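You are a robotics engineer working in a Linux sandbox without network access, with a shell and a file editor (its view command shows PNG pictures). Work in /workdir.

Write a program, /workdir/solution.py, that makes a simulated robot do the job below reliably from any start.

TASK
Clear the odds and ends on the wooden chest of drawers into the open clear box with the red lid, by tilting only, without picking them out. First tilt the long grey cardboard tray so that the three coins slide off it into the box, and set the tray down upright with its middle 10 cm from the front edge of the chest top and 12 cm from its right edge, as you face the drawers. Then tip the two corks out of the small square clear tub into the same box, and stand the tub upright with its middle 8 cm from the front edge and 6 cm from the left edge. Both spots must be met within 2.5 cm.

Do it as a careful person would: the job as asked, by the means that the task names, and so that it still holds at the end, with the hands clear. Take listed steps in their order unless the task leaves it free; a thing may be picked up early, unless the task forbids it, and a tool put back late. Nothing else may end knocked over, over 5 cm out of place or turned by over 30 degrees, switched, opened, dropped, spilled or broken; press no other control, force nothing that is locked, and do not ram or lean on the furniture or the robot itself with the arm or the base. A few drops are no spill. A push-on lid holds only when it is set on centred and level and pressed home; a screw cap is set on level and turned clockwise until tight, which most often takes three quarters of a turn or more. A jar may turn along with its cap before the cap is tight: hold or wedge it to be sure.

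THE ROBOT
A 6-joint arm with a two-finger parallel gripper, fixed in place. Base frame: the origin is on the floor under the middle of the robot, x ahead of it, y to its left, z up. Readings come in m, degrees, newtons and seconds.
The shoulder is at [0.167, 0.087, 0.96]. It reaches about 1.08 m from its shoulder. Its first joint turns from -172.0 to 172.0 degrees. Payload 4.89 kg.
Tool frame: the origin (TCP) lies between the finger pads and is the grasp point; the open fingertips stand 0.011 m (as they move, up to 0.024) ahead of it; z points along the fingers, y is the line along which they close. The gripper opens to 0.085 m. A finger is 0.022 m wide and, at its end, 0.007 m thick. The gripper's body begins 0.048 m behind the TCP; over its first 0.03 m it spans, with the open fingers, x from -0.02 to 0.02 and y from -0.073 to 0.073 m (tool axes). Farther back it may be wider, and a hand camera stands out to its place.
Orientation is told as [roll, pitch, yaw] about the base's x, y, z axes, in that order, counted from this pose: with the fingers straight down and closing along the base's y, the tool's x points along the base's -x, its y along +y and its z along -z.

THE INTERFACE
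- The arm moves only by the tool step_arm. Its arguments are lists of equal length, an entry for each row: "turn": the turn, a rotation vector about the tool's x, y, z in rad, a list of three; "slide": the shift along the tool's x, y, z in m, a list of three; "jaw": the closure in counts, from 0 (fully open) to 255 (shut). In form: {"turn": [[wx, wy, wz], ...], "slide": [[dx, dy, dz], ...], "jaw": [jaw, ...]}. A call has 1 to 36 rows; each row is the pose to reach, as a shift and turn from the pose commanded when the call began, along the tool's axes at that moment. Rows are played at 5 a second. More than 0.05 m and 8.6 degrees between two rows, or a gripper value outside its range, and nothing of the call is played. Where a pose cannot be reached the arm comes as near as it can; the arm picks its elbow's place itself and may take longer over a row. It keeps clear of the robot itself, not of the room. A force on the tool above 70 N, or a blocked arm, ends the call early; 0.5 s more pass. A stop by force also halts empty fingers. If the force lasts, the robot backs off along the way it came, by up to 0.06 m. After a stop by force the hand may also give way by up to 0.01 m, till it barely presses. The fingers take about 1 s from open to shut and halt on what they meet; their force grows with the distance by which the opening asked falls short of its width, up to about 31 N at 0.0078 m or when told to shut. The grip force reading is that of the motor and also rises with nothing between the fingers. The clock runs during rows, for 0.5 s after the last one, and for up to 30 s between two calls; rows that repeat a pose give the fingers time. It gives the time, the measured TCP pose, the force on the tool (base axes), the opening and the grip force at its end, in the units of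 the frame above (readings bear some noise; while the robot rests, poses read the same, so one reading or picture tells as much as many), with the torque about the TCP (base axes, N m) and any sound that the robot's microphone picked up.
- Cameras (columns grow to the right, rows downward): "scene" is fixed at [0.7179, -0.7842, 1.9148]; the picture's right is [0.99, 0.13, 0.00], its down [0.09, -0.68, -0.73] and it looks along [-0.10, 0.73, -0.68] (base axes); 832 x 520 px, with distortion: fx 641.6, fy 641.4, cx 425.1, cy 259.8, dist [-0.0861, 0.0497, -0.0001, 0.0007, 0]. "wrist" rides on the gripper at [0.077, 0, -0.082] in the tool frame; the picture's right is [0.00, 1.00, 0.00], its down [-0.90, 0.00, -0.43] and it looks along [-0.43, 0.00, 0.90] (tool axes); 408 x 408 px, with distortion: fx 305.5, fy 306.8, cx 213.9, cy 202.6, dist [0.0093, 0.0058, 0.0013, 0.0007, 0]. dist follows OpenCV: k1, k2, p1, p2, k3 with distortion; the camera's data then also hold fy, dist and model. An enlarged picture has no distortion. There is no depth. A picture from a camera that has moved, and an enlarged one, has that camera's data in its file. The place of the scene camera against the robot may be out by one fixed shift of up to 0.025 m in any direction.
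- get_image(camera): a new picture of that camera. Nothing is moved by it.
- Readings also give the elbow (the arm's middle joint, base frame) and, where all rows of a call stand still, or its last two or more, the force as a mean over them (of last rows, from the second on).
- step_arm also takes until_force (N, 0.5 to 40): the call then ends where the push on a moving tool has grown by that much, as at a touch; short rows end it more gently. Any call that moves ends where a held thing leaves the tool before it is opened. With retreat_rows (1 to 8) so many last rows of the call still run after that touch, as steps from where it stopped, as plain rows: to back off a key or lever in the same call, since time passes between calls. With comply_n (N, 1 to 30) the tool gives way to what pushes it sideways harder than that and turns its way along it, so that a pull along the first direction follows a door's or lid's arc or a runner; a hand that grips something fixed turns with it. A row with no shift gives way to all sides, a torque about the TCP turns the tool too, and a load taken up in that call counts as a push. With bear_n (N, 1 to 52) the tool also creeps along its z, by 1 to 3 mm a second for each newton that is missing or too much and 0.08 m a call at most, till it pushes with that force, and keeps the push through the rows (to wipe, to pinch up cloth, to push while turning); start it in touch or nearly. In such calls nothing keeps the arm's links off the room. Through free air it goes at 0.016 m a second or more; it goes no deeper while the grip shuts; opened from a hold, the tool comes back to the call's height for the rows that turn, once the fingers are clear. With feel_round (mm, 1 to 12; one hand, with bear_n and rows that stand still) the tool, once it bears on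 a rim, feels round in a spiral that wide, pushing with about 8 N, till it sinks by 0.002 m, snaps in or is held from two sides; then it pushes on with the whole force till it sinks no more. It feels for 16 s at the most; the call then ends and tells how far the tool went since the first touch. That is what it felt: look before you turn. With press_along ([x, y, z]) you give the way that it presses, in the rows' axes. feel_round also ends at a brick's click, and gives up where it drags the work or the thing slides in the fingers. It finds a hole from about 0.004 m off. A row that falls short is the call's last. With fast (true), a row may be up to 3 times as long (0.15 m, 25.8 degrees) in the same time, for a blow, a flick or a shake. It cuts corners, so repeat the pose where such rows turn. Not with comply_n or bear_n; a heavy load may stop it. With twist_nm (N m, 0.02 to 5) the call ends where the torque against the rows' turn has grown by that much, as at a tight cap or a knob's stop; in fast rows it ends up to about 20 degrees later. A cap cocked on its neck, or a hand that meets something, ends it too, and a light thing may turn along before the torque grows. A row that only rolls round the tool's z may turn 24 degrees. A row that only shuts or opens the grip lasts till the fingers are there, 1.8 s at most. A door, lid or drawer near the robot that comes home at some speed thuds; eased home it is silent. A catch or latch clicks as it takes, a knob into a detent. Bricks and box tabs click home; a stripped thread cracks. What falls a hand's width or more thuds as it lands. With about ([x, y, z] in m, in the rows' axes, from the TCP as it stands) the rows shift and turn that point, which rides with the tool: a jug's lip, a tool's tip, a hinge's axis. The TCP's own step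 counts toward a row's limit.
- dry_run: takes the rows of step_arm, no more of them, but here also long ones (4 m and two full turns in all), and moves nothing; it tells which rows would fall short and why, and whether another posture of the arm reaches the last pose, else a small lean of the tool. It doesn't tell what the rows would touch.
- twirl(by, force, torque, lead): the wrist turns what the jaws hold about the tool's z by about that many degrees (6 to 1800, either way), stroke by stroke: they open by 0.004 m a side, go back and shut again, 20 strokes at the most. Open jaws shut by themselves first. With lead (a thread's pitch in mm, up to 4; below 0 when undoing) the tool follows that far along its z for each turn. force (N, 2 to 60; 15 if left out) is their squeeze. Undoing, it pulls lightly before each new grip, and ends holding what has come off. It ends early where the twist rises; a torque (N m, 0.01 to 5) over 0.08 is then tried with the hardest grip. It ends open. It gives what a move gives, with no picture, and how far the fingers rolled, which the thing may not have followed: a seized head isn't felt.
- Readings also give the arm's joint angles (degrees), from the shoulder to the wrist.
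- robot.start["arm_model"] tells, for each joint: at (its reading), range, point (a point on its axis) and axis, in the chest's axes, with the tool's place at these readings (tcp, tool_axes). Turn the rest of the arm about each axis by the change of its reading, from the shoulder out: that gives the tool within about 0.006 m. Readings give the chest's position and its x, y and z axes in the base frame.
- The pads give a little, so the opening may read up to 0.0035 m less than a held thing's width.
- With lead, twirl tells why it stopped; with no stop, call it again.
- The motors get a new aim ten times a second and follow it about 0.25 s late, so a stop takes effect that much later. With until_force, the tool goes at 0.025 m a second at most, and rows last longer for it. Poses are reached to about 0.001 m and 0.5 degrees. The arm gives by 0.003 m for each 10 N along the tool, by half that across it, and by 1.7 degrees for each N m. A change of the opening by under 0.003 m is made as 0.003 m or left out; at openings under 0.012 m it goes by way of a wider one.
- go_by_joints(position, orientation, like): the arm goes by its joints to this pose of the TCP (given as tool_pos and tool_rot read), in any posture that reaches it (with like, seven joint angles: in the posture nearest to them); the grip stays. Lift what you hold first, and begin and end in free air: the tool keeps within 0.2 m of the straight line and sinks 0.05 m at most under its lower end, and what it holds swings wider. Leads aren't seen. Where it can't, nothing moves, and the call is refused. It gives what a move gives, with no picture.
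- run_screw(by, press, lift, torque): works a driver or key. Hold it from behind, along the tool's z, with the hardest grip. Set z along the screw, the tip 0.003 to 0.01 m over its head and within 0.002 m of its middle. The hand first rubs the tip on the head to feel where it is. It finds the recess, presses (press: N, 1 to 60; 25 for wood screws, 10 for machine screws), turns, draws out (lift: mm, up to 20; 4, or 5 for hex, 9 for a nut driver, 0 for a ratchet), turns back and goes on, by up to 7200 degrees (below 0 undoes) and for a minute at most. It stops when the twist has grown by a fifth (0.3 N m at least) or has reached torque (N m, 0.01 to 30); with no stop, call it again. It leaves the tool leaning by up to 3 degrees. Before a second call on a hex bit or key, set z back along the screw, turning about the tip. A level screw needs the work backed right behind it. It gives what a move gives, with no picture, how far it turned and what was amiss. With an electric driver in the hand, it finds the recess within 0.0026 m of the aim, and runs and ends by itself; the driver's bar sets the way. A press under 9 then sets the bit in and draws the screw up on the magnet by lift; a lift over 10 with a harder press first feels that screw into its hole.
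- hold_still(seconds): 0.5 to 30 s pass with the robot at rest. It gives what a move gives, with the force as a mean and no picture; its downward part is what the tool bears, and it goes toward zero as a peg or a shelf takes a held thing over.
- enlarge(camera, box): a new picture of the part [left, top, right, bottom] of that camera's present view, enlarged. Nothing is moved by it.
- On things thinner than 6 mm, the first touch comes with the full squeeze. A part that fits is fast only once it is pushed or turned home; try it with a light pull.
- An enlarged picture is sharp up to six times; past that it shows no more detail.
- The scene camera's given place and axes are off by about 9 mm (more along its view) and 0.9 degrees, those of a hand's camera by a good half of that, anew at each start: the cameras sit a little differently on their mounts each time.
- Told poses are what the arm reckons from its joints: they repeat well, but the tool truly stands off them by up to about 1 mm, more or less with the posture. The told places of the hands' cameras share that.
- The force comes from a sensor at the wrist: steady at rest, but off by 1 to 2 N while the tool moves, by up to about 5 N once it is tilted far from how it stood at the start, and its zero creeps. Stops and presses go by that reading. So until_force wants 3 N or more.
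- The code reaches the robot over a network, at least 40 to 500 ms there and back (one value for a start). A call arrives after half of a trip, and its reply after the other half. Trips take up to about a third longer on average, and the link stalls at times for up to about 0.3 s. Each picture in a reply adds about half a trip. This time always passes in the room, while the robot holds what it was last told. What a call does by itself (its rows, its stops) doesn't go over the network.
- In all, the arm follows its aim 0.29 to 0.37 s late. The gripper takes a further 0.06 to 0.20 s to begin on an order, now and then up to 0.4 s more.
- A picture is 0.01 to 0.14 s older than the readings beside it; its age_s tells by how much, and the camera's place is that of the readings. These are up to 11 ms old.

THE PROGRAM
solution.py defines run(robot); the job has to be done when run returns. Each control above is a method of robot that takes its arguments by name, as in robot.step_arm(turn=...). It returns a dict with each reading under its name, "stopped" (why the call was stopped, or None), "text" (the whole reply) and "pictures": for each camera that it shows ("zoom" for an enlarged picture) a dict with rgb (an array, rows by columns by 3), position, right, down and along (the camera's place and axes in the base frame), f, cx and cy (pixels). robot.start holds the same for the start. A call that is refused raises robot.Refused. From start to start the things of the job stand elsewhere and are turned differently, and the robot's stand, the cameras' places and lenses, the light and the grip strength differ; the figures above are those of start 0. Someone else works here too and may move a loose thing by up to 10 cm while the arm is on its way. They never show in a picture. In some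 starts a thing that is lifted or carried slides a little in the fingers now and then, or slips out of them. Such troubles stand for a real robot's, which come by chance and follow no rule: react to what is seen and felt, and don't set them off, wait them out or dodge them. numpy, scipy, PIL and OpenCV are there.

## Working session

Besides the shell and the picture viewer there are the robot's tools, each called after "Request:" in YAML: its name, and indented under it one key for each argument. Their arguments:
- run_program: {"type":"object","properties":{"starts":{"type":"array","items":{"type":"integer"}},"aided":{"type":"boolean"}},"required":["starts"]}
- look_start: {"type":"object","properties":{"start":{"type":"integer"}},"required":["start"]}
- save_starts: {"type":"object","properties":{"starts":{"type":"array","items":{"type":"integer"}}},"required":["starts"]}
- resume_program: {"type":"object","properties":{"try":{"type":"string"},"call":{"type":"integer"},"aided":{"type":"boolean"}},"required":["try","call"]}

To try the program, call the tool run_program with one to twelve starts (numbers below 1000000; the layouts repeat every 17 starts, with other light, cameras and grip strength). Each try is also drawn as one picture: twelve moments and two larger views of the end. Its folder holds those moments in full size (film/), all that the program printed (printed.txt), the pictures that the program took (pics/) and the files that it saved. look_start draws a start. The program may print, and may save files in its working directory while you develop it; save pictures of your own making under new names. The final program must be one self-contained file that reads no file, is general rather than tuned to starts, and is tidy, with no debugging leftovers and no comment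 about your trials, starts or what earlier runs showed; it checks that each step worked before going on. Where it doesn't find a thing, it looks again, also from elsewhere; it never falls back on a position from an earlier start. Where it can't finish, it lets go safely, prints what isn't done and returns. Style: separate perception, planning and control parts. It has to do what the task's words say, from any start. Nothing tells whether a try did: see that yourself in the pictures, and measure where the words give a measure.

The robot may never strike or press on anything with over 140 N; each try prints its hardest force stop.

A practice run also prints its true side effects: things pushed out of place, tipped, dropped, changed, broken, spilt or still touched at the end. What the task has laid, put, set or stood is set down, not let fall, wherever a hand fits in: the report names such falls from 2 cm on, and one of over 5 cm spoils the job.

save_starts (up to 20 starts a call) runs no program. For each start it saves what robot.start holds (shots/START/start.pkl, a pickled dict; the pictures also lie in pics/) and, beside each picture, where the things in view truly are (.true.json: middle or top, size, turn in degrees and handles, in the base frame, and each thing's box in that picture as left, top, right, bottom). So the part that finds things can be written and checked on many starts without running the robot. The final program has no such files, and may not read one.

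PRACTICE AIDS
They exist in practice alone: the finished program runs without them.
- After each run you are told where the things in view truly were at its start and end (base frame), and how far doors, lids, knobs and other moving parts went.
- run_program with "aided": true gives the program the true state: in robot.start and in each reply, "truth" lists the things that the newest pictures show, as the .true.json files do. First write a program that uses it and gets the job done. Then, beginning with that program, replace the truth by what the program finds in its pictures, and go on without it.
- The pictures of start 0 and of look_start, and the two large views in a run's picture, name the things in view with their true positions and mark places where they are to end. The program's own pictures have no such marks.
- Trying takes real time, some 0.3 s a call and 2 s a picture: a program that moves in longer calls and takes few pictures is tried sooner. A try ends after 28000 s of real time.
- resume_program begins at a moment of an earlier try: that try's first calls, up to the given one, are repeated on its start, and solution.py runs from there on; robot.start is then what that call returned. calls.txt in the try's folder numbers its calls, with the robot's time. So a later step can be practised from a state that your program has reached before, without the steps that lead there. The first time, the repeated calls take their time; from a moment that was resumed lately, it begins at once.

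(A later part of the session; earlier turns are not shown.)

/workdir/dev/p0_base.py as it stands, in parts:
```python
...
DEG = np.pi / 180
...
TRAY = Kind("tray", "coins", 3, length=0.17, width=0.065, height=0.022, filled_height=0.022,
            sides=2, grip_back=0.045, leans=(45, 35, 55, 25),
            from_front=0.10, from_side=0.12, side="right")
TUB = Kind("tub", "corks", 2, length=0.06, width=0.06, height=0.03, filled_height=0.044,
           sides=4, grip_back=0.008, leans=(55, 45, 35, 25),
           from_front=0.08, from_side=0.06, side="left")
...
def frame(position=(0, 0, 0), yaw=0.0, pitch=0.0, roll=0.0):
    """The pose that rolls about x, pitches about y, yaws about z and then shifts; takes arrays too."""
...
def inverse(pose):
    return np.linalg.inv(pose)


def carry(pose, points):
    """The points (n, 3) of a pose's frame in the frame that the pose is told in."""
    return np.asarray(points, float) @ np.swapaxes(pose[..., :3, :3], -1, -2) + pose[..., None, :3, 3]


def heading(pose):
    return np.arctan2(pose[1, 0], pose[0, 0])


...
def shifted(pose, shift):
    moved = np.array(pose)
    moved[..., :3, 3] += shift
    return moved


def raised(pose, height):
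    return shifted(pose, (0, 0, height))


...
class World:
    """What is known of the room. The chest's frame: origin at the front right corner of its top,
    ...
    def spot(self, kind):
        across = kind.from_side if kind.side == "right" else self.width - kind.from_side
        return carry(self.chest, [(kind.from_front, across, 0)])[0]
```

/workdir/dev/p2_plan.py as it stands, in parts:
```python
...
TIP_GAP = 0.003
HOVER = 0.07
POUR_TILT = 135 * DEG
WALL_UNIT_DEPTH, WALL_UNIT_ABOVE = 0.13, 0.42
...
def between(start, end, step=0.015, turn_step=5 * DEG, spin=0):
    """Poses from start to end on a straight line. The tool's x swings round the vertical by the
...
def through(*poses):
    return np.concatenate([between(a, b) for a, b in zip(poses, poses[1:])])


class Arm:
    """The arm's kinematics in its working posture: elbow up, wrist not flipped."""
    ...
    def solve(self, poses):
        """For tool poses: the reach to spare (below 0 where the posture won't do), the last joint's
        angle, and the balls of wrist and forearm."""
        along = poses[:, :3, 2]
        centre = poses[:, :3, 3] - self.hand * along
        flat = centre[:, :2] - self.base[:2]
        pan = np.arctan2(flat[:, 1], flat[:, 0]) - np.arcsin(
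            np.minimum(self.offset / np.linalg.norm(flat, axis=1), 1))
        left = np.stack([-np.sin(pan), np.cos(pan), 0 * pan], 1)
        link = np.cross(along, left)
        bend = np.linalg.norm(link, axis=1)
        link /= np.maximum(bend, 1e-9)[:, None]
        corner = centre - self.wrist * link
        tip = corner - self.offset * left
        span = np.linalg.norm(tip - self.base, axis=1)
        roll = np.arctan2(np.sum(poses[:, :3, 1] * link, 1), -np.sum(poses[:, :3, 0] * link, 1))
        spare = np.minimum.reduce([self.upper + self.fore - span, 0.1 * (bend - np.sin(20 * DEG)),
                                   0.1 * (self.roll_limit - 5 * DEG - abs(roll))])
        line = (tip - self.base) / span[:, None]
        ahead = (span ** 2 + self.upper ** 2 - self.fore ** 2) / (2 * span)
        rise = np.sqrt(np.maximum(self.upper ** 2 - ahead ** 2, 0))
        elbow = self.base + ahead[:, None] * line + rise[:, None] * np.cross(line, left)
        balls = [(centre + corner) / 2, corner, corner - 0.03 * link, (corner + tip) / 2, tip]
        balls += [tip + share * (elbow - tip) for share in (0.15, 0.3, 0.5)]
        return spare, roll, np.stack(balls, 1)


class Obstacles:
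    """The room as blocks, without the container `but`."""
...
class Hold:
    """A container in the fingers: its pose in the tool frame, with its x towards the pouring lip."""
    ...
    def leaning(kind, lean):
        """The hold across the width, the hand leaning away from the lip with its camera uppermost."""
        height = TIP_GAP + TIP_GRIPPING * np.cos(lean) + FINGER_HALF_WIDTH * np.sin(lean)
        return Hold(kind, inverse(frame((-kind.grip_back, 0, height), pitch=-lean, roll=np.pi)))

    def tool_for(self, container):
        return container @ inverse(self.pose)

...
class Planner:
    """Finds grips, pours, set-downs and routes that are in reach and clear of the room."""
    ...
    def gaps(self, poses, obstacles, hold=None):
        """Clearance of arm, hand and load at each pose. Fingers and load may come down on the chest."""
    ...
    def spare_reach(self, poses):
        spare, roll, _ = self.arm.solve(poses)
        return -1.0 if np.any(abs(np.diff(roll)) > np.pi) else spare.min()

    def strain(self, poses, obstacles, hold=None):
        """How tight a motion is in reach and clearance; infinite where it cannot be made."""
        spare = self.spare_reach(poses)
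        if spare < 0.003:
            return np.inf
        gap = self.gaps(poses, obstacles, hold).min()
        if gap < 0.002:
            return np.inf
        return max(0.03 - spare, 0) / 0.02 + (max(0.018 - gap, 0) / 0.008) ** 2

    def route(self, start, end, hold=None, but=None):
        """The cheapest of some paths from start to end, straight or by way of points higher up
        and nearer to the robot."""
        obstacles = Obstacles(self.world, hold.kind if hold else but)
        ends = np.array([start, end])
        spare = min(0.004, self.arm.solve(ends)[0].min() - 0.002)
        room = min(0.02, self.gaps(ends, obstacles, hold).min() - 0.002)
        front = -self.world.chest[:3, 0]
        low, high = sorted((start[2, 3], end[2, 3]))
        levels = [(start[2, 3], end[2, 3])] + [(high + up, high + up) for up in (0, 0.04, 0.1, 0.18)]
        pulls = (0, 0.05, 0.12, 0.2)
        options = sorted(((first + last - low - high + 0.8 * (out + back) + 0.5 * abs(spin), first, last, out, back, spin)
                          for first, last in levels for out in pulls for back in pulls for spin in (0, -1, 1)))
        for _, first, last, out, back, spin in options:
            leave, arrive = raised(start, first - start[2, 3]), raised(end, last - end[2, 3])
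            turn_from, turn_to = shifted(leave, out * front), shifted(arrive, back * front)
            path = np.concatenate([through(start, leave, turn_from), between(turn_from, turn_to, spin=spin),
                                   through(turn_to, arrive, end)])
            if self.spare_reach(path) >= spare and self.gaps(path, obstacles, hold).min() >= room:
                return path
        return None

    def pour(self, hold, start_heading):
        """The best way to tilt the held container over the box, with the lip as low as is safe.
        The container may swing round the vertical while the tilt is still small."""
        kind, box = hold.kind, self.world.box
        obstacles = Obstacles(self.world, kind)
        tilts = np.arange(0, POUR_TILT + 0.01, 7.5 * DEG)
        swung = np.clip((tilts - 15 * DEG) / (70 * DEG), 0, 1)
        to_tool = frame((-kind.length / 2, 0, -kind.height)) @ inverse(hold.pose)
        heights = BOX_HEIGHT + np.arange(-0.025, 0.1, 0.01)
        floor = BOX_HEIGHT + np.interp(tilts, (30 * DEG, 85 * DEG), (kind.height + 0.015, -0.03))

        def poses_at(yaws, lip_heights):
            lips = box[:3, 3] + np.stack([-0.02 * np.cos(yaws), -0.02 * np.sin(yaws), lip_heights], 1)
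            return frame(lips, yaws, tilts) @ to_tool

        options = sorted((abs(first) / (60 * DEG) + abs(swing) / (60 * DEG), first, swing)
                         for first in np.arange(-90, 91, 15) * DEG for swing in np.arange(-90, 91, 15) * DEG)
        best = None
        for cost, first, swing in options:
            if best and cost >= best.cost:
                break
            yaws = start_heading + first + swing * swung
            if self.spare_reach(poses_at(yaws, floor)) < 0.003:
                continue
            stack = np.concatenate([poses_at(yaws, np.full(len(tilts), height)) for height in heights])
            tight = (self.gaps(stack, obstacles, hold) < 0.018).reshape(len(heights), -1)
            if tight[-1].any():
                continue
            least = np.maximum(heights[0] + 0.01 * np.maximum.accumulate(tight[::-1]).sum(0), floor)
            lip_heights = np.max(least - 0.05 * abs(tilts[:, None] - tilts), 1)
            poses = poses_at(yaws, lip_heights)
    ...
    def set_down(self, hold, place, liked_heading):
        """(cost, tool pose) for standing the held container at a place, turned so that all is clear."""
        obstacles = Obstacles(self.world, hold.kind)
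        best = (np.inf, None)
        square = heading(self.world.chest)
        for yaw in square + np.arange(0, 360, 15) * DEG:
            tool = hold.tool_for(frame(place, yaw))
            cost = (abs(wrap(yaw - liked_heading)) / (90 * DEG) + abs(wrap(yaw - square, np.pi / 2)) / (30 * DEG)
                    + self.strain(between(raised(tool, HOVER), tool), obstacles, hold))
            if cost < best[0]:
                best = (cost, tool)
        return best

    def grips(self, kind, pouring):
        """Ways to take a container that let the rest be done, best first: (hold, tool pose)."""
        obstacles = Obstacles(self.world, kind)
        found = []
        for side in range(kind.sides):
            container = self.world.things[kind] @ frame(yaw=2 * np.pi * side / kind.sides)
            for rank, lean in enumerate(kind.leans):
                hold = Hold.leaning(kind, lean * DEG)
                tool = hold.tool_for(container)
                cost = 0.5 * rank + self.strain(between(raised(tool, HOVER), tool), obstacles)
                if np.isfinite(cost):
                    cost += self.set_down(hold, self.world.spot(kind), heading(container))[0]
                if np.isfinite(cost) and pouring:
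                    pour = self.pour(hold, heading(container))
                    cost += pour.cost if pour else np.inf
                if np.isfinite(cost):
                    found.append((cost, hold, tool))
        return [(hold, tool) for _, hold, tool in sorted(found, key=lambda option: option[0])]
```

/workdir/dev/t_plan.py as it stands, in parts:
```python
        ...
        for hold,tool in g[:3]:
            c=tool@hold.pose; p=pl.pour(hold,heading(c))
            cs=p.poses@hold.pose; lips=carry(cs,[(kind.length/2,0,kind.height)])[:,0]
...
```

```bash
cd /workdir/dev && cat > t2.py <<'EOF'
import pickle,time
exec(open('p0_base.py').read()+open('p2_plan.py').read())
s=pickle.load(open('../shots/0/start.pkl','rb'))
arm=Arm(s)
o=np.array([0,0,0.885])
w=World(frame(o+[.68,-.09,0]),.6,.42,frame(o+[.85,.21,0]),{TRAY:frame(o+[.93,.01,0],np.pi/2),TUB:frame(o+[.76,.38,0],np.pi/2)},[(frame(o+[.94,.35,0]),(.11,.09,.03))])
pl=Planner(arm,w)
for kind,yaw in ((TRAY,90),(TUB,-90),(TUB,0)):
  for lean in (25,35,45,55,60):
    h=Hold.leaning(kind,lean*DEG); c=frame(w.things[kind][:3,3],yaw*DEG); t=h.tool_for(c)
    P=np.array([t,raised(t,.04),raised(t,.07),raised(t,.11)])
    print(kind.name,yaw,lean,arm.solve(P)[0].round(3),pl.gaps(P,Obstacles(w,kind)).round(3))
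EOF
python3 t2.py
```

```text
tray 90 25 [ 0.024  0.014  0.005 -0.008] [0.045 0.085 0.096 0.096]
tray 90 35 [ 0.019  0.009  0.001 -0.012] [0.041 0.081 0.096 0.096]
tray 90 45 [ 0.012  0.003 -0.005 -0.017] [0.036 0.076 0.096 0.096]
tray 90 55 [ 0.002 -0.006 -0.013 -0.024] [0.029 0.069 0.096 0.096]
tray 90 60 [-0.005 -0.012 -0.018 -0.029] [0.025 0.065 0.095 0.096]
tub -90 25 [0.047 0.037 0.027 0.013] [0.045 0.075 0.089 0.101]
tub -90 35 [ 0.026  0.016  0.007 -0.006] [0.041 0.075 0.089 0.1  ]
tub -90 45 [ 0.004 -0.005 -0.013 -0.025] [0.036 0.075 0.088 0.1  ]
tub -90 55 [-0.019 -0.027 -0.034 -0.045] [0.025 0.065 0.088 0.099]
tub -90 60 [-0.031 -0.038 -0.045 -0.055] [0.015 0.055 0.085 0.098]
tub 0 25 [0.017 0.017 0.017 0.017] [0.038 0.043 0.045 0.063]
tub 0 35 [0.016 0.016 0.016 0.016] [0.041 0.044 0.045 0.063]
tub 0 45 [0.013 0.013 0.013 0.013] [0.036 0.043 0.044 0.063]
tub 0 55 [0.009 0.009 0.009 0.009] [0.029 0.043 0.044 0.062]
tub 0 60 [0.006 0.006 0.006 0.006] [0.024 0.043 0.044 0.062]
```

```bash
cd /workdir/dev && python3 - <<'EOF'
s=open('p2_plan.py').read()
s=s.replace('''        spare = np.minimum.reduce([self.upper + self.fore - span, 0.1 * (bend - np.sin(20 * DEG)),
                                   0.1 * (self.roll_limit - 5 * DEG - abs(roll))])
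''','''        usable = (bend > np.sin(20 * DEG)) & (abs(roll) < self.roll_limit - 4 * DEG)
        spare = np.where(usable, self.upper + self.fore - span, -1.0)
''')
s=s.replace('''        if spare < 0.003:
            return np.inf''','''        if spare < LEAST_REACH:
            return np.inf''').replace("floor)) < 0.003:","floor)) < LEAST_REACH:")
s=s.replace("HOVER = 0.07\n","HOVER, CLEAR_OF_RIM = 0.07, 0.035\nLEAST_REACH = 0.002\n")
s=s.replace("return max(0.03 - spare, 0) / 0.02 +","return max(0.015 - spare, 0) / 0.015 +")
s=s.replace('''    def route(self,''','''    def descent(self, tool):
        """The way down to a tool pose: upright near the end, and from nearer the robot if reach is short."""
        inward = np.append(self.arm.base[:2] - tool[:2, 3], 0)
        for pull in (0, 0.015, 0.03, 0.045):
            hover = shifted(raised(tool, HOVER), pull * inward / np.linalg.norm(inward))
            if self.spare_reach(hover[None]) > 0.008:
                break
        return through(hover, raised(tool, CLEAR_OF_RIM), tool)

    def route(self,''')
s=s.replace("between(raised(tool, HOVER), tool)","self.descent(tool)")
s=s.replace('''    def pour(self, hold, start_heading):''','''    def pour(self, hold, start):''')
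s=s.replace('''        options = sorted((abs(first) / (60 * DEG) + abs(swing) / (60 * DEG), first, swing)
                         for first in np.arange(-90, 91, 15) * DEG for swing in np.arange(-90, 91, 15) * DEG)
''','''        firsts = heading(box) + np.arange(0, 360, 15) * DEG
        rolls = self.arm.solve(frame(box[:3, 3], firsts) @ to_tool)[1] - self.arm.solve(start[None])[1]
        options = sorted(((abs(roll) + abs(swing)) / (75 * DEG), first, swing)
                         for first, roll in zip(firsts, rolls) for swing in np.arange(-90, 91, 15) * DEG)
''').replace("yaws = start_heading + first + swing * swung","yaws = first + swing * swung").replace("self.pour(hold, heading(container))","self.pour(hold, tool)")
open('p2_plan.py','w').write(s)
s=open('t_plan.py').read().replace("pl.pour(hold,heading(c))","pl.pour(hold,tool)")
open('t_plan.py','w').write(s)
EOF
python3 t_plan.py | tail -n +10
cat > aided.py <<'EOF'

import pickle
SHUT=255
class Driver:
    def __init__(self, robot):
        self.robot, self.jaw, self.reading = robot, 0, robot.start
    @property
    def pose(self):
        roll, pitch, yaw = np.array(self.reading["tool_rot"]) * DEG
        return frame(self.reading["tool_pos"], yaw, pitch, roll) @ frame(pitch=np.pi)
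    def play(self, poses, **options):
        rows = inverse(self.pose) @ poses
        self.reading = self.robot.step_arm(turn=Rotation.from_matrix(rows[:, :3, :3]).as_rotvec().tolist(),
                                           slide=rows[:, :3, 3].tolist(), jaw=[self.jaw] * len(rows), **options)
        r=self.reading
        print('  ',r['clock'],r['tool_pos'],r['tool_rot'],'F',r['wrist_force'],'M',r['moment'],'op',r['opening'],r['grasp_force'],r['stopped'],[(k,r[k]) for k in r if k not in KNOWN], 'miss %.1f'%(1000*np.linalg.norm(self.pose[:3,3]-poses[-1,:3,3])))
        return self.reading['stopped']
    def follow(self, path, speed=0.15, turn_speed=35 * DEG, **options):
        path = np.concatenate([self.pose[None], path])
        turns = Rotation.from_matrix(path[:, :3, :3])
        steps = np.maximum(np.linalg.norm(np.diff(path[:, :3, 3], axis=0), axis=1) / speed,
                           (turns[:-1].inv() * turns[1:]).magnitude() / turn_speed)
        times = np.append(0, np.cumsum(steps + 1e-6))
        from scipy.spatial.transform import Slerp
        slerp=Slerp(times,turns)
        calls = int(times[-1] / 4.5) + 1
        for call in range(calls):
            span = times[-1] / calls
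            count = int(span / 0.2) + 3
            pace = np.minimum(np.minimum(np.arange(1, count + 1), np.arange(count, 0, -1)) / 3, 1)
            at = np.minimum(span * (call + np.cumsum(pace) / pace.sum()), times[-1])
            rows = frame(np.stack([np.interp(at, times, path[:, i, 3]) for i in range(3)], 1))
            rows[:, :3, :3] = slerp(at).as_matrix()
            if self.play(rows, **options): return True
        return False
    def grip(self, jaw):
        self.jaw = jaw
        self.play(self.pose[None])
KNOWN=['stopped','text','truth','pictures','clock','tool_pos','tool_rot','wrist_force','moment','opening','grasp_force','joint angles','elbow','chest position','chest axes',"joints allow a turn about the tool's z of"]
def run(robot):
    d=Driver(robot); arm=Arm(robot.start); shots=[]
    def look(cam='wrist',tag=''):
        r=robot.get_image(camera=cam); shots.append((tag,d.pose,r)); pickle.dump(shots,open('shots.pkl','wb'))
        print(tag,[(t['name'][:8],np.round(t['centre'],3).tolist(),t.get('yaw'),t.get('tilt')) for t in r['truth'] if t['name'] in('egg tray','leftovers box','small tub','coin','cork')])
        return r['truth']
    def upd(truth):
        for t in truth:
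            if 'centre' not in t or 'size' not in t: continue
            p=frame([*t['centre'][:2],0.885],t.get('yaw',0)*DEG)
            if t['name']=='egg tray': w.things[TRAY]=p
            if t['name']=='small tub': w.things[TUB]=p
            if t['name']=='leftovers box': w.box=p@frame(yaw=np.pi/2)
    tr=robot.start['truth']
    b=[t for t in tr if t['name']=='leftovers box'][0]['centre']
    o=np.array([b[0]-.85,b[1]-.21,.885])
    w=World(frame(o+[.68,-.09,0]),.6,.42,None,{},[(frame(o+[.94,.35,0]),(.11,.09,.03))]); upd(tr)
    pl=Planner(arm,w)
    over=frame(o+[.6,.21,.415],pitch=-10*DEG)@frame(pitch=np.pi)
    d.follow(pl.route(d.pose,over),0.2); upd(look(tag='over'))
    for kind in (TRAY,TUB):
        for i in range(3):
            hold,tool=pl.grips(kind,True)[0]
            down=pl.descent(tool); old=w.things[kind]
            d.follow(pl.route(d.pose,down[0]),0.2); upd(look(tag='hover'))
            if np.linalg.norm(old[:3,3]-w.things[kind][:3,3])<0.003: break
        d.follow(down,0.06); look(tag='down')
        d.grip(255); look(tag='shut')
        pour=pl.pour(hold,tool)
        d.follow(pl.route(d.pose,pour.poses[0],hold),0.1); upd([t for t in look(tag='start') if 'box' in t['name']])
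        pour=pl.pour(hold,d.pose)
        ks=[0,8,12,14,16,18]
        for a,b in zip(ks,ks[1:]):
            d.follow(pour.poses[a:b+1],0.1,25*DEG); look(tag='tilt %d'%round(pour.tilts[b]/DEG))
        d.follow(pour.poses[::-1],0.12); look(tag='back')
        _,tool=pl.set_down(hold,w.spot(kind),heading(w.things[kind]))
        down=pl.descent(tool)
        d.follow(pl.route(d.pose,down[0],hold),0.1)
        d.follow(between(d.pose,raised(tool,0.008)),0.06)
        d.follow(raised(tool,-0.008)[None],0.008,until_force=4)
        d.grip(0)
        d.follow(down[::-1],0.08); upd(look(tag='placed'))
    d.follow(pl.route(d.pose,over),0.2); upd(look(tag='end'))
EOF
cat p0_base.py p2_plan.py aided.py > ../solution.py
```

```text
tray 3 0.5001664161682129
  head 90 lean 45 spare [0.012] pour 75 150 1.84 lip [ 45  38  37  24  11  -2 -15 -25 -25 -15] spare 0.011 set 0.0 90
  head 90 lean 35 spare [0.019] pour 75 165 1.93 lip [ 45  38  37  24  11  -2 -15 -25 -18  -5] spare 0.015 set 0.0 90
  head 90 lean 25 spare [0.024] pour 90 180 3.21 lip [ 45  38  48  55  42  29  16   3 -10 -15] spare 0.003 set 0.0 90
tub 2 1.0962026119232178
  head 0 lean 55 spare [0.27] pour -30 -120 4.95 lip [55 45 45 32 19 15 26 39 52 65] spare 0.046 set 0.0 0
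  head 0 lean 45 spare [0.258] pour -45 -135 6.72 lip [55 45 45 32 30 43 56 69 82 95] spare 0.041 set 0.0 0
tray 4 0.5389609336853027
  head 90 lean 45 spare [0.059] pour 90 150 1.3 lip [ 45  38  37  25  12  -1 -14 -25 -18  -5] spare 0.041 set 0.0 90
  head 90 lean 55 spare [0.048] pour 75 150 1.48 lip [ 45  38  37  24  11  -2 -15 -25 -25 -25] spare 0.041 set 0.0 90
  head 90 lean 35 spare [0.067] pour 90 165 2.2 lip [45 38 37 45 32 19  6 -7 -8  5] spare 0.041 set 0.0 90
tub 4 2.1128034591674805
  head 0 lean 55 spare [0.31] pour -15 -75 3.84 lip [55 45 45 32 25 15 16 29 42 55] spare 0.03 set 0.0 0
  head -90 lean 55 spare [0.017] pour -75 -75 3.48 lip [55 45 45 32 25 15 16 29 42 55] spare 0.03 set 0.74 -75
  head -90 lean 45 spare [0.041] pour -90 180 5.4 lip [55 45 45 45 38 25 36 49 62 75] spare 0.017 set 0.67 -75
tray 4 0.4873085021972656
  head 90 lean 45 spare [0.043] pour 90 150 1.09 lip [ 45  38  37  25  12  -1 -14 -25 -25 -15] spare 0.046 set 0.0 90
  head 90 lean 55 spare [0.03] pour 90 135 0.84 lip [ 45  38  37  24  15   2 -11 -24 -25 -25] spare 0.044 set 0.0 90
  head 90 lean 35 spare [0.053] pour 75 165 1.61 lip [ 45  38  37  24  11  -2 -15 -25 -25 -25] spare 0.067 set 0.0 90
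tub 4 2.4839701652526855
  head -90 lean 55 spare [0.052] pour 90 90 3.01 lip [55 45 45 32 19  8 -2 -5  8 15] spare 0.013 set 0.67 -75
  head 0 lean 55 spare [0.341] pour -30 -75 3.83 lip [55 45 45 32 25 15 16 29 42 55] spare 0.023 set 0.0 0
  head -90 lean 45 spare [0.074] pour -90 180 5.41 lip [55 45 45 45 38 25 36 49 62 75] spare 0.037 set 0.4 -90
```

Request:
run_program:
  starts: [0]
  aided: true

```text
start 0: the program ran to its end; ended at 128 s after 62 calls; force stops 0; side effects: egg tray broken; picture: runs/004_start0/film.png
truly, at the start (base frame, m): egg tray middle [0.93, 0.01, 0.896], turned -90.0 degrees; leftovers box middle [0.85, 0.21, 0.925], turned -90.0 degrees; coin middle [0.93, -0.025, 0.89], turned -90.0 degrees; coin middle [0.93, 0.01, 0.89], turned -90.0 degrees; coin middle [0.93, 0.045, 0.89], turned -90.0 degrees; small tub middle [0.76, 0.38, 0.9], turned -90.0 degrees; cork middle [0.773, 0.38, 0.909], turned -90.0 degrees; cork middle [0.747, 0.38, 0.909], turned -90.0 degrees
truly, at the end (base frame, m): egg tray middle [0.785, 0.032, 0.896], turned -165.0 degrees; leftovers box middle [0.85, 0.21, 0.925], turned -90.0 degrees; coin middle [0.797, 0.163, 0.89], turned 18.0 degrees; coin middle [0.795, 0.217, 0.89], turned -175.0 degrees; coin middle [0.891, 0.181, 0.89], turned -43.0 degrees; hall chest top top [0.78, 0.21, 0.885], turned -90.0 degrees; small tub middle [0.76, 0.451, 0.9], turned -90.0 degrees; cork middle [0.872, 0.22, 0.899], turned 155.0 degrees; cork middle [0.808, 0.229, 0.901], turned 97.0 degrees; fuse board cover middle [1.016, 0.205, 1.42], turned to 0.0 degrees (shut 0.0, open 110.0); leftovers box lid middle [0.958, 0.21, 1.036], turned to 115.0 degrees (shut 0.0, open 115.0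)
truly, parts that move: fuse board cover turns from 0 (shut) to 110 (open) degrees: 0 at the start, 0 to 0 on the way, 0 at the end; leftovers box lid turns from 0 (shut) to 115 (open) degrees: 115 at the start, 115 to 115 on the way, 115 at the end; hall chest top drawer slides from 0 (shut) to 290 (open) mm: 0 at the start, 0 to 0 on the way, 0 at the end; hall chest second drawer slides from 0 (shut) to 290 (open) mm: 0 at the start, 0 to 0 on the way, 0 at the end; sockets breaker turns from 0 (shut) to 60 (open) degrees: 60 at the start, 60 to 60 on the way, 60 at the end; hall light switch slides from 0 (shut) to 3 (open) mm: -0 at the start, -0 to -0 on the way, -0 at the end; cooker breaker turns from 0 (shut) to 60 (open) degrees: 60 at the start, 60 to 60 on the way, 60 at the end; sprung minus contact slides from 0 (shut) to 3 (open) mm: -0 at the start, -0 to -0 on the way, -0 at the end
 [0.3, -5.5, 91.4] F [0.1, -0.4, -0.1] M [0.06, 0.02, 0.0] op 0.06 29.7 None [] miss 0.8
   106.8 [0.7988, 0.2392, 1.0123] [0.3, 55.2, 150.2] F [-0.1, -1.5, -0.7] M [0.05, -0.03, 0.22] op 0.06 29.5 None [] miss 1.2
back [('egg tray', [0.785, 0.032, 0.896], -165.0, 0), ('leftover', [0.85, 0.21, 0.925], -90.0, 0), ('coin', [0.797, 0.163, 0.89], 18.0, 0), ('coin', [0.795, 0.217, 0.89], -175.0, 0), ('coin', [0.891, 0.181, 0.89], -43.0, 0), ('small tu', [0.806, 0.236, 0.999], -120.0, 0), ('cork', [0.872, 0.22, 0.899], 155.0, 90), ('cork', [0.808, 0.229, 0.901], 97.0, 94)]
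   110.8 [0.753, 0.4497, 0.9792] [-0.9, 55.0, 179.3] F [-1.6, -2.2, -0.6] M [0.14, -0.12, 0.28] op 0.06 30.3 None [] miss 1.7
   113.3 [0.7522, 0.45, 0.9159] [0.0, 55.0, 180.0] F [-1.6, -2.2, -0.3] M [0.14, -0.09, 0.29] op 0.06 30.3 None [] miss 0.2
   115.3 [0.7522, 0.4499, 0.9128] [0.0, 55.5, 180.0] F [-1.5, -2.2, 0.1] M [0.11, -0.14, 0.28] op 0.06 30.2 stopped in row 7: the force on the tool changed by as much as was asked; the commanded pose now lies on the row's line, as far along as the tool got [('stopped in row 7', "the force on the tool changed by as much as was asked; the commanded pose now lies on the row's line, as far along as the tool got")] miss 12.9
   116.9 [0.7522, 0.4499, 0.9129] [0.1, 55.0, -179.9] F [-1.4, -2.2, -0.4] M [0.15, -0.1, 0.29] op 0.0847 0.1 None [('mean force', [-1.49, -2.15, -0.31])] miss 0.1
   119.1 [0.7513, 0.4498, 0.9772] [0.2, 55.0, -179.9] F [-1.6, -2.1, -0.9] M [0.12, -0.18, 0.27] op 0.0847 0.1 None [] miss 1.0
placed [('egg tray', [0.785, 0.032, 0.896], -165.0, 0), ('leftover', [0.85, 0.21, 0.925], -90.0, 0), ('coin', [0.797, 0.163, 0.89], 18.0, 0), ('coin', [0.795, 0.217, 0.89], -175.0, 0), ('coin', [0.891, 0.181, 0.89], -43.0, 0), ('small tu', [0.76, 0.451, 0.9], -90.0, 0), ('cork', [0.872, 0.22, 0.899], 155.0, 90), ('cork', [0.808, 0.229, 0.901], 97.0, 94)]
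   123.4 [0.6756, 0.3306, 1.1393] [-0.3, 22.7, 90.1] F [1.2, 0.7, -0.4] M [-0.13, 0.15, -0.02] op 0.0847 0.0 None [] miss 1.0
   127.5 [0.6006, 0.2102, 1.2998] [0.1, -9.6, -0.3] F [0.4, -0.1, -0.3] M [0.0, 0.08, 0.01] op 0.0847 0.1 None [] miss 0.7
end [('egg tray', [0.785, 0.032, 0.896], -165.0, 0), ('leftover', [0.85, 0.21, 0.925], -90.0, 0), ('coin', [0.797, 0.163, 0.89], 18.0, 0), ('coin', [0.795, 0.217, 0.89], -175.0, 0), ('coin', [0.891, 0.181, 0.89], -43.0, 0), ('small tu', [0.76, 0.451, 0.9], -90.0, 0), ('cork', [0.872, 0.22, 0.899], 155.0, 90), ('cork', [0.808, 0.229, 0.901], 97.0, 94)]
```

```bash
cd /workdir/dev && sed -e "s/; the commanded pose.*miss/ miss/" ../runs/004_start0/printed.txt | cut -c1-330 | sed -e "s/('leftover[^)]*), //; s/('small tu[^)]*), //" | head -42 | cut -c1-260; cat > mont.py <<'EOF'
import sys,pickle,cv2,numpy as np
def mont(ims,cols=5,size=326,out='/tmp/a.png'):
    ims=[cv2.resize(i,(size,size*i.shape[0]//i.shape[1]),interpolation=cv2.INTER_AREA) for i in ims]
    h=max(i.shape[0] for i in ims); ims=[np.pad(i,((0,h-i.shape[0]),(0,0),(0,0))) for i in ims]
    while len(ims)%cols: ims.append(np.zeros_like(ims[0]))
    cv2.imwrite(out,np.vstack([np.hstack(ims[i:i+cols]) for i in range(0,len(ims),cols)]))
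if __name__=='__main__':
    o=pickle.load(open(sys.argv[1],'rb')); ims=[]
    for tag,T,r in o:
        im=np.ascontiguousarray(list(r['pictures'].values())[0]['rgb'][:,:,::-1]); cv2.putText(im,tag,(5,25),0,0.8,(255,0,255),2); ims.append(im)
    mont(ims,7,236)
EOF
python3 mont.py ../runs/004_start0/shots.pkl
```

```text
   3.4 [0.5999, 0.2107, 1.2996] [0.0, -9.9, 0.1] F [-0.1, -0.7, -0.4] M [0.09, -0.02, 0.04] op 0.0852 0.0 None [] miss 0.8
over [('egg tray', [0.93, 0.01, 0.896], -90.0, 0), ('coin', [0.93, -0.025, 0.89], -90.0, 0), ('coin', [0.93, 0.01, 0.89], -90.0, 0), ('coin', [0.93, 0.045, 0.89], -90.0, 0), ('cork', [0.773, 0.38, 0.909], -90.0, 0), ('cork', [0.747, 0.38, 0.9
   8.5 [0.9147, -0.036, 0.9802] [0.0, 44.9, -90.2] F [-2.2, -1.5, 0.0] M [0.12, -0.19, -0.25] op 0.0852 0.0 None [] miss 1.9
hover [('egg tray', [0.93, 0.01, 0.896], -90.0, 0), ('coin', [0.93, -0.025, 0.89], -90.0, 0), ('coin', [0.93, 0.01, 0.89], -90.0, 0), ('coin', [0.93, 0.045, 0.89], -90.0, 0), ('cork', [0.773, 0.38, 0.909], -90.0, 0), ('cork', [0.747, 0.38, 0.
   11.4 [0.9302, -0.0346, 0.9093] [0.0, 44.9, -90.1] F [-2.1, -1.4, 0.6] M [0.07, -0.18, -0.23] op 0.0852 0.1 None [] miss 0.5
down [('egg tray', [0.93, 0.01, 0.896], -90.0, 0), ('coin', [0.93, -0.025, 0.89], -90.0, 0), ('coin', [0.93, 0.01, 0.89], -90.0, 0), ('coin', [0.93, 0.045, 0.89], -90.0, 0), ('cork', [0.773, 0.38, 0.909], -90.0, 0), ('cork', [0.747, 0.38, 0.9
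   13.9 [0.9304, -0.0348, 0.9112] [0.0, 44.9, -89.9] F [-3.8, -3.0, 4.6] M [0.2, -0.11, -0.22] op 0.0511 25.8 None [('mean force', [-1.98, -2.21, 2.11]), ('heard', 'crack')] miss 1.9
shut [('egg tray', [0.93, 0.011, 0.896], -90.0, 0), ('coin', [0.931, -0.024, 0.89], -90.0, 0), ('coin', [0.93, 0.011, 0.89], -90.0, 0), ('coin', [0.93, 0.046, 0.89], -90.0, 0), ('cork', [0.773, 0.38, 0.909], -90.0, 0), ('cork', [0.747, 0.38, 
   18.5 [0.6709, 0.0153, 0.9591] [0.0, 45.3, -97.4] F [-1.9, -1.6, -0.7] M [0.14, -0.15, -0.21] op 0.0487 24.5 None [] miss 2.6
   22.7 [0.8106, 0.0648, 1.0122] [0.2, 44.9, -105.0] F [-2.9, -1.8, -0.6] M [0.15, -0.26, -0.27] op 0.0473 25.4 None [] miss 0.7
start [('egg tray', [0.822, 0.11, 0.996], -105.0, 2), ('coin', [0.814, 0.076, 0.992], -105.0, 2), ('coin', [0.824, 0.111, 0.99], -106.0, 2), ('coin', [0.835, 0.146, 0.988], -106.0, 2), ('cork', [0.773, 0.38, 0.909], -90.0, 0), ('cork', [0.747
   27.6 [0.8954, 0.1412, 1.0895] [-0.1, -14.9, -56.8] F [0.8, -0.3, -0.5] M [0.05, 0.1, 0.02] op 0.0473 25.1 None [] miss 0.7
tilt 60 [('egg tray', [0.892, 0.147, 1.038], -56.0, 68), ('coin', [0.888, 0.149, 1.014], -52.0, 68), ('coin', [0.886, 0.158, 0.992], -101.0, 68), ('coin', [0.885, 0.168, 0.971], -51.0, 68), ('cork', [0.773, 0.38, 0.909], -90.0, 0), ('cork', [
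   30.8 [0.8655, 0.2016, 1.0807] [-0.1, -45.1, -29.9] F [0.2, -0.9, -0.7] M [0.03, 0.0, 0.12] op 0.0473 25.2 None [('heard', 'thud')] miss 0.6
tilt 90 [('egg tray', [0.883, 0.192, 1.033], 150.0, 98), ('coin', [0.799, 0.161, 0.896], 32.0, 21), ('coin', [0.796, 0.217, 0.894], -175.0, 5), ('coin', [0.891, 0.181, 0.895], -43.0, 11), ('cork', [0.773, 0.38, 0.909], -90.0, 0), ('cork', [0.
   33.0 [0.8366, 0.2174, 1.0642] [-0.1, -59.8, -29.9] F [-0.4, -1.8, -0.5] M [0.09, -0.02, 0.3] op 0.0473 25.2 None [] miss 1.0
tilt 105 [('egg tray', [0.864, 0.202, 1.023], 150.0, 113), ('coin', [0.797, 0.163, 0.89], 18.0, 0), ('coin', [0.795, 0.217, 0.89], -175.0, 0), ('coin', [0.891, 0.181, 0.89], -43.0, 0), ('cork', [0.773, 0.38, 0.909], -90.0, 0), ('cork', [0.747
   35.3 [0.8095, 0.2329, 1.0514] [-0.1, -75.4, -29.8] F [-1.0, -2.1, -0.7] M [0.01, -0.05, 0.41] op 0.0473 25.5 None [] miss 0.6
tilt 120 [('egg tray', [0.846, 0.213, 1.021], 150.0, 128), ('coin', [0.797, 0.163, 0.89], 18.0, 0), ('coin', [0.795, 0.217, 0.89], -175.0, 0), ('coin', [0.891, 0.181, 0.89], -43.0, 0), ('cork', [0.773, 0.38, 0.909], -90.0, 0), ('cork', [0.747
   37.5 [0.7862, 0.2469, 1.0409] [44.3, -89.7, -74.2] F [-1.1, -2.8, -1.2] M [-0.11, -0.06, 0.53] op 0.0473 25.4 None [] miss 0.6
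tilt 135 [('egg tray', [0.828, 0.224, 1.022], 150.0, 143), ('coin', [0.797, 0.163, 0.89], 18.0, 0), ('coin', [0.795, 0.217, 0.89], -175.0, 0), ('coin', [0.891, 0.181, 0.89], -43.0, 0), ('cork', [0.773, 0.38, 0.909], -90.0, 0), ('cork', [0.747
   41.3 [0.8953, 0.145, 1.0901] [-0.2, -16.8, -54.8] F [0.6, 0.1, -0.4] M [-0.02, 0.1, 0.0] op 0.0473 25.5 None [] miss 0.2
   45.0 [0.8118, 0.0655, 1.0119] [0.2, 45.3, -105.0] F [-2.2, -2.2, -0.1] M [0.18, -0.17, -0.18] op 0.0473 25.5 None [] miss 0.8
back [('egg tray', [0.825, 0.115, 0.993], -105.0, 3), ('coin', [0.797, 0.163, 0.89], 18.0, 0), ('coin', [0.795, 0.217, 0.89], -175.0, 0), ('coin', [0.891, 0.181, 0.89], -43.0, 0), ('cork', [0.773, 0.38, 0.909], -90.0, 0), ('cork', [0.747, 0.3
   48.7 [0.736, 0.0181, 0.9788] [0.3, 45.1, -164.7] F [-1.3, -2.2, -0.2] M [0.19, -0.07, 0.18] op 0.0473 25.2 None [] miss 0.7
   51.2 [0.7361, 0.0182, 0.9184] [0.1, 45.5, -164.7] F [-1.8, -2.2, 2.5] M [0.33, -0.44, 0.2] op 0.0473 25.6 None [] miss 1.3
   53.5 [0.7361, 0.018, 0.912] [0.1, 45.3, -164.9] F [-1.4, -2.0, 1.2] M [0.22, -0.41, 0.19] op 0.0473 25.3 stopped in row 8: the force on the tool changed by as much as was asked miss 10.8
   55.1 [0.7363, 0.0179, 0.9114] [0.0, 44.7, -165.0] F [-1.5, -2.2, 0.1] M [0.19, -0.1, 0.18] op 0.0852 0.0 None [('mean force', [-1.4, -2.12, 0.15])] miss 0.6
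   57.3 [0.7367, 0.019, 0.9791] [0.0, 44.7, -165.0] F [-1.7, -2.5, -1.0] M [0.24, -0.22, 0.19] op 0.0852 0.1 None [] miss 0.7
placed [('egg tray', [0.785, 0.032, 0.896], -165.0, 0), ('coin', [0.797, 0.163, 0.89], 18.0, 0), ('coin', [0.795, 0.217, 0.89], -175.0, 0), ('coin', [0.891, 0.181, 0.89], -43.0, 0), ('cork', [0.773, 0.38, 0.909], -90.0, 0), ('cork', [0.747, 0
   63.6 [0.6685, 0.1405, 0.9792] [-0.1, 48.0, -49.0] F [-1.3, -1.1, -0.1] M [0.12, -0.11, -0.18] op 0.0852 0.0 None [] miss 0.5
   68.5 [0.6488, 0.271, 0.9789] [-0.1, 51.4, 76.1] F [1.6, 0.1, -0.4] M [-0.05, 0.13, -0.06] op 0.0852 0.1 None [] miss 0.8
   73.3 [0.7522, 0.38, 0.9774] [0.3, 54.8, -180.0] F [-1.9, -2.3, -0.5] M [0.15, -0.16, 0.29] op 0.0852 0.0 None [] miss 0.5
hover [('egg tray', [0.785, 0.032, 0.896], -165.0, 0), ('coin', [0.797, 0.163, 0.89], 18.0, 0), ('coin', [0.795, 0.217, 0.89], -175.0, 0), ('coin', [0.891, 0.181, 0.89], -43.0, 0), ('cork', [0.773, 0.38, 0.909], -90.0, 0), ('cork', [0.747, 0.
   75.9 [0.7519, 0.3802, 0.9079] [0.2, 54.9, 180.0] F [-1.3, -2.3, -0.7] M [0.16, -0.15, 0.3] op 0.0852 0.0 None [] miss 0.2
down [('egg tray', [0.785, 0.032, 0.896], -165.0, 0), ('coin', [0.797, 0.163, 0.89], 18.0, 0), ('coin', [0.795, 0.217, 0.89], -175.0, 0), ('coin', [0.891, 0.181, 0.89], -43.0, 0), ('cork', [0.773, 0.38, 0.909], -90.0, 0), ('cork', [0.747, 0.3
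   78.5 [0.7517, 0.3801, 0.9079] [0.2, 54.9, -179.8] F [-1.4, -2.2, -0.3] M [0.14, -0.1, 0.29] op 0.06 30.3 None [('mean force', [-1.41, -2.27, -0.31])] miss 0.2
shut [('egg tray', [0.785, 0.032, 0.896], -165.0, 0), ('coin', [0.797, 0.163, 0.89], 18.0, 0), ('coin', [0.795, 0.217, 0.89], -175.0, 0), ('coin', [0.891, 0.181, 0.89], -43.0, 0), ('cork', [0.773, 0.381, 0.909], -89.0, 0), ('cork', [0.747, 0
   83.2 [0.8001, 0.2384, 1.0128] [-0.7, 55.1, 149.4] F [-0.7, -1.5, -1.0] M [0.05, -0.1, 0.24] op 0.06 29.7 None [] miss 0.7
start [('egg tray', [0.785, 0.032, 0.896], -165.0, 0), ('coin', [0.797, 0.163, 0.89], 18.0, 0), ('coin', [0.795, 0.217, 0.89], -175.0, 0), ('coin', [0.891, 0.181, 0.89], -43.0, 0), ('cork', [0.819, 0.229, 1.009], -120.0, 1), ('cork', [0.79
   88.6 [0.8477, 0.255, 1.0129] [0.2, -5.0, 92.2] F [-0.4, -0.1, 0.2] M [-0.02, -0.05, 0.0] op 0.06 30.1 None [] miss 0.7
tilt 60 [('egg tray', [0.785, 0.032, 0.896], -165.0, 0), ('coin', [0.797, 0.163, 0.89], 18.0, 0), ('coin', [0.795, 0.217, 0.89], -175.0, 0), ('coin', [0.891, 0.181, 0.89], -43.0, 0), ('cork', [0.848, 0.247, 0.989], -176.0, 61), ('cork',
```

View /tmp/a.png

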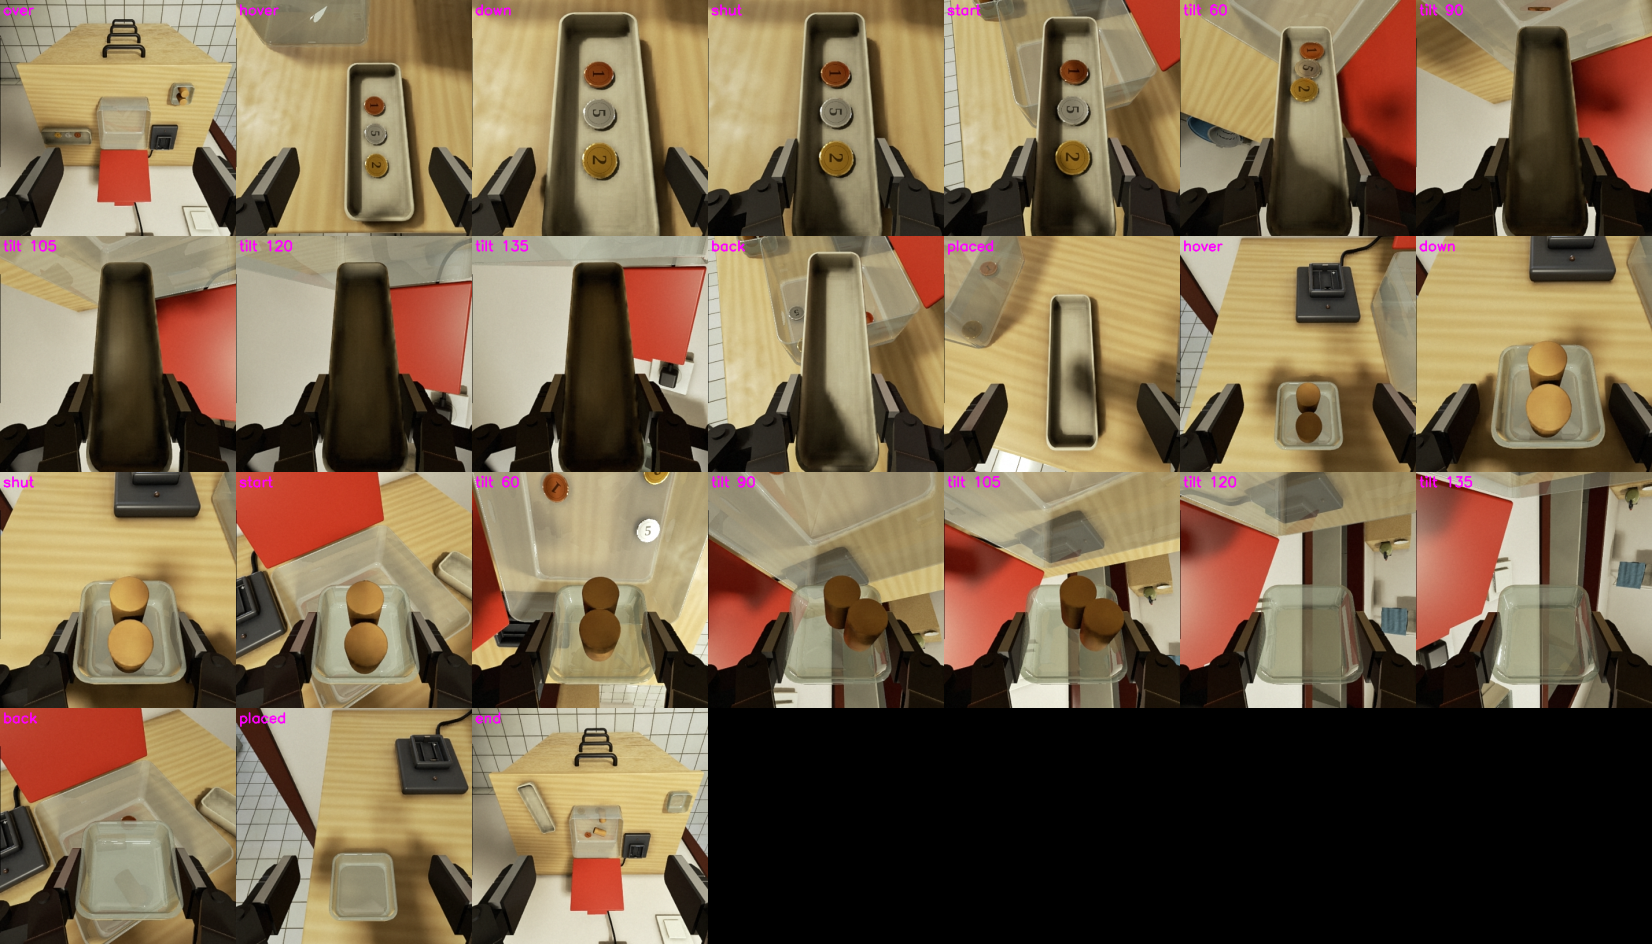

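```bash
cd /workdir/dev && python3 - <<'EOF'
s=open('aided.py').read()
s=s[:s.index("    for kind in (TRAY,TUB):")]
s+='''    kind=TRAY
    hold,tool=pl.grips(kind,True)[0]
    down=pl.descent(tool)
    d.follow(pl.route(d.pose,down[0]),0.2)
    d.follow(down,0.06)
    d.play=lambda poses,**o: setattr(d,'reading',robot.step_arm(turn=[[0,0,0]]*len(poses),slide=[[0,0,0]]*len(poses),jaw=[d.jaw]*len(poses)))
    for jaw in list(range(56,76,2))+list(range(78,100,3)):
        d.jaw=jaw; d.play([0]*3); a=d.reading
        d.play([0]*5); r=d.reading
        d.jaw=35; d.play([0]); 
        print(jaw,round(85.2-jaw*.335,1),a['opening'],a['grasp_force'],r['opening'],r['grasp_force'],r['wrist_force'],a.get('heard'),r.get('heard'))
'''
s=s.replace("        print('  ',r['clock']","        0 and print('  ',r['clock']")
open('x.py','w').write(s)
EOF
cat p0_base.py p2_plan.py x.py > ../solution.py
```

```text
(no output)
```

Request:
run_program:
  starts: [1]
  aided: true

```text
start 1: the program ran to its end; ended at 102 s after 58 calls; force stops 0; side effects: egg tray broken; picture: runs/005_start1/film.png
truly, at the start (base frame, m): egg tray middle [0.88, 0.01, 0.896], turned -90.0 degrees; leftovers box middle [0.8, 0.21, 0.925], turned -90.0 degrees; coin middle [0.88, -0.025, 0.89], turned -90.0 degrees; coin middle [0.88, 0.01, 0.89], turned -90.0 degrees; coin middle [0.88, 0.045, 0.89], turned -90.0 degrees; hall chest top top [0.73, 0.21, 0.885], turned -90.0 degrees; small tub middle [0.71, 0.38, 0.9], turned -90.0 degrees; cork middle [0.723, 0.38, 0.909], turned -90.0 degrees; cork middle [0.697, 0.38, 0.909], turned -90.0 degrees
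truly, at the end (base frame, m): egg tray middle [0.88, 0.012, 0.896], turned -90.0 degrees; leftovers box middle [0.8, 0.21, 0.925], turned -90.0 degrees; coin middle [0.88, -0.023, 0.89], turned -90.0 degrees; coin middle [0.88, 0.012, 0.89], turned -90.0 degrees; coin middle [0.88, 0.047, 0.89], turned -90.0 degrees; hall chest top top [0.73, 0.21, 0.885], turned -90.0 degrees; small tub middle [0.71, 0.38, 0.9], turned -90.0 degrees; cork middle [0.723, 0.38, 0.909], turned -90.0 degrees; cork middle [0.697, 0.38, 0.909], turned -90.0 degrees; leftovers box lid middle [0.908, 0.21, 1.036], turned to 115.0 degrees (shut 0.0, open 115.0); hall chest top drawer middle [0.782, 0.21, 0.747], slid to 0.0 (shut 0.0, open 0.29); battery charger cord middle [1.013, 0.262, 0.983]; battery charger middle [0.89, 0.35, 0.899], turned -90.0 degrees; battery charger plug middle [1.04, 0.26, 1.185], turned -90.0 degrees; hall chest second drawer middle [0.78, 0.21, 0.548], slid to 0.0 (shut 0.0, open 0.29)
truly, parts that move: fuse board cover turns from 0 (shut) to 110 (open) degrees: 0 at the start, 0 to 0 on the way, 0 at the end; leftovers box lid turns from 0 (shut) to 115 (open) degrees: 115 at the start, 115 to 115 on the way, 115 at the end; hall chest top drawer slides from 0 (shut) to 290 (open) mm: 0 at the start, 0 to 0 on the way, 0 at the end; hall chest second drawer slides from 0 (shut) to 290 (open) mm: 0 at the start, 0 to 0 on the way, 0 at the end
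over [('egg tray', [0.88, 0.01, 0.896], -90.0, 0), ('leftover', [0.8, 0.21, 0.925], -90.0, 0), ('coin', [0.88, -0.025, 0.89], -90.0, 0), ('coin', [0.88, 0.01, 0.89], -90.0, 0), ('coin', [0.88, 0.045, 0.89], -90.0, 0), ('small tu', [0.71, 0.38, 0.9], -90.0, 0), ('cork', [0.723, 0.38, 0.909], -90.0, 0), ('cork', [0.697, 0.38, 0.909], -90.0, 0)]
56 66.4 0.0663 0.1 0.0663 0.1 [1.5, -0.9, 1.5] None None
58 65.8 0.0663 0.1 0.0663 0.0 [2.0, -0.7, 1.2] None None
60 65.1 0.0653 0.0 0.0653 0.1 [1.5, -0.7, 1.1] None None
62 64.4 0.0647 1.1 0.0647 0.5 [1.5, -1.0, 1.6] None None
64 63.8 0.0647 1.6 0.0647 1.6 [1.8, -1.0, 1.6] None None
66 63.1 0.064 0.6 0.0634 0.1 [1.7, -0.8, 1.2] None None
68 62.4 0.062 0.0 0.062 0.1 [1.9, -0.7, 1.3] None None
70 61.8 0.062 0.0 0.062 0.1 [1.9, -0.7, 1.2] None None
72 61.1 0.0617 0.9 0.0617 1.0 [1.7, -0.8, 1.4] None None
74 60.4 0.0617 1.6 0.0617 1.5 [1.7, -0.5, 1.4] None None
78 59.1 0.0607 5.6 0.0607 5.8 [2.0, -0.9, 1.3] None None
81 58.1 0.0604 7.9 0.0604 8.3 [1.7, -0.8, 2.1] None None
84 57.1 0.0604 10.3 0.0604 10.6 [1.4, -0.4, 1.2] None None
87 56.1 0.0601 13.2 0.0601 13.3 [1.5, -0.6, 1.3] None None
90 55.0 0.0597 14.3 0.0597 14.1 [2.4, -0.4, 3.1] None None
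93 54.0 0.0584 13.5 0.0584 14.2 [1.6, -0.7, 4.0] crack None
96 53.0 0.0581 13.2 0.0581 14.0 [1.6, -1.0, 3.4] None None
99 52.0 0.0571 13.0 0.0571 13.7 [1.7, -1.4, 1.0] None None
```

```bash
cd /workdir/dev && python3 - <<'EOF'
s=open('aided.py').read()
s=s.replace("        print('  ',r['clock']","        if r['stopped'] or 'heard' in r: print('   !',r['clock'],(r['stopped'] or '')[:60],r.get('heard'))\n        0 and print('  ',r['clock']")
a=s.index("        print(tag,[(t['name']"); b=s.index("        return r['truth']")
s=s[:a]+'''        out=[]
        for t in r['truth']:
            if t['name']==cur[0]:
                loc=carry(inverse(d.pose),[t['centre']])[0]
                out.append(f"{t['centre']} loc {np.round(loc*1000).astype(int)} y{t.get('yaw')} t{t.get('tilt')}")
        print(tag,d.reading['clock'],d.reading['opening'],d.reading['grasp_force'],out,[round(t['centre'][2],3) for t in r['truth'] if t['name']==cur[1]])
'''+s[b:]
s=s.replace("shots=[]","shots=[]; cur=['egg tray','coin']").replace("        for i in range(3):\n","        cur[:]=['egg tray','coin'] if kind is TRAY else ['small tub','cork']\n        for i in range(3):\n")
s=s.replace("d.grip(255)","d.grip(81 if kind is TRAY else 255)").replace("ks=[0,8,12,14,16,18]","ks=[0,8,12,14,16,18] if kind is TRAY else [0,14,16,18]").replace("; look(tag='down')","")
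open('aided.py','w').write(s)
EOF
sed -i 's/grip_back=0.045/grip_back=0.035/' p0_base.py
cat p0_base.py p2_plan.py aided.py > ../solution.py
```

```text
(no output)
```

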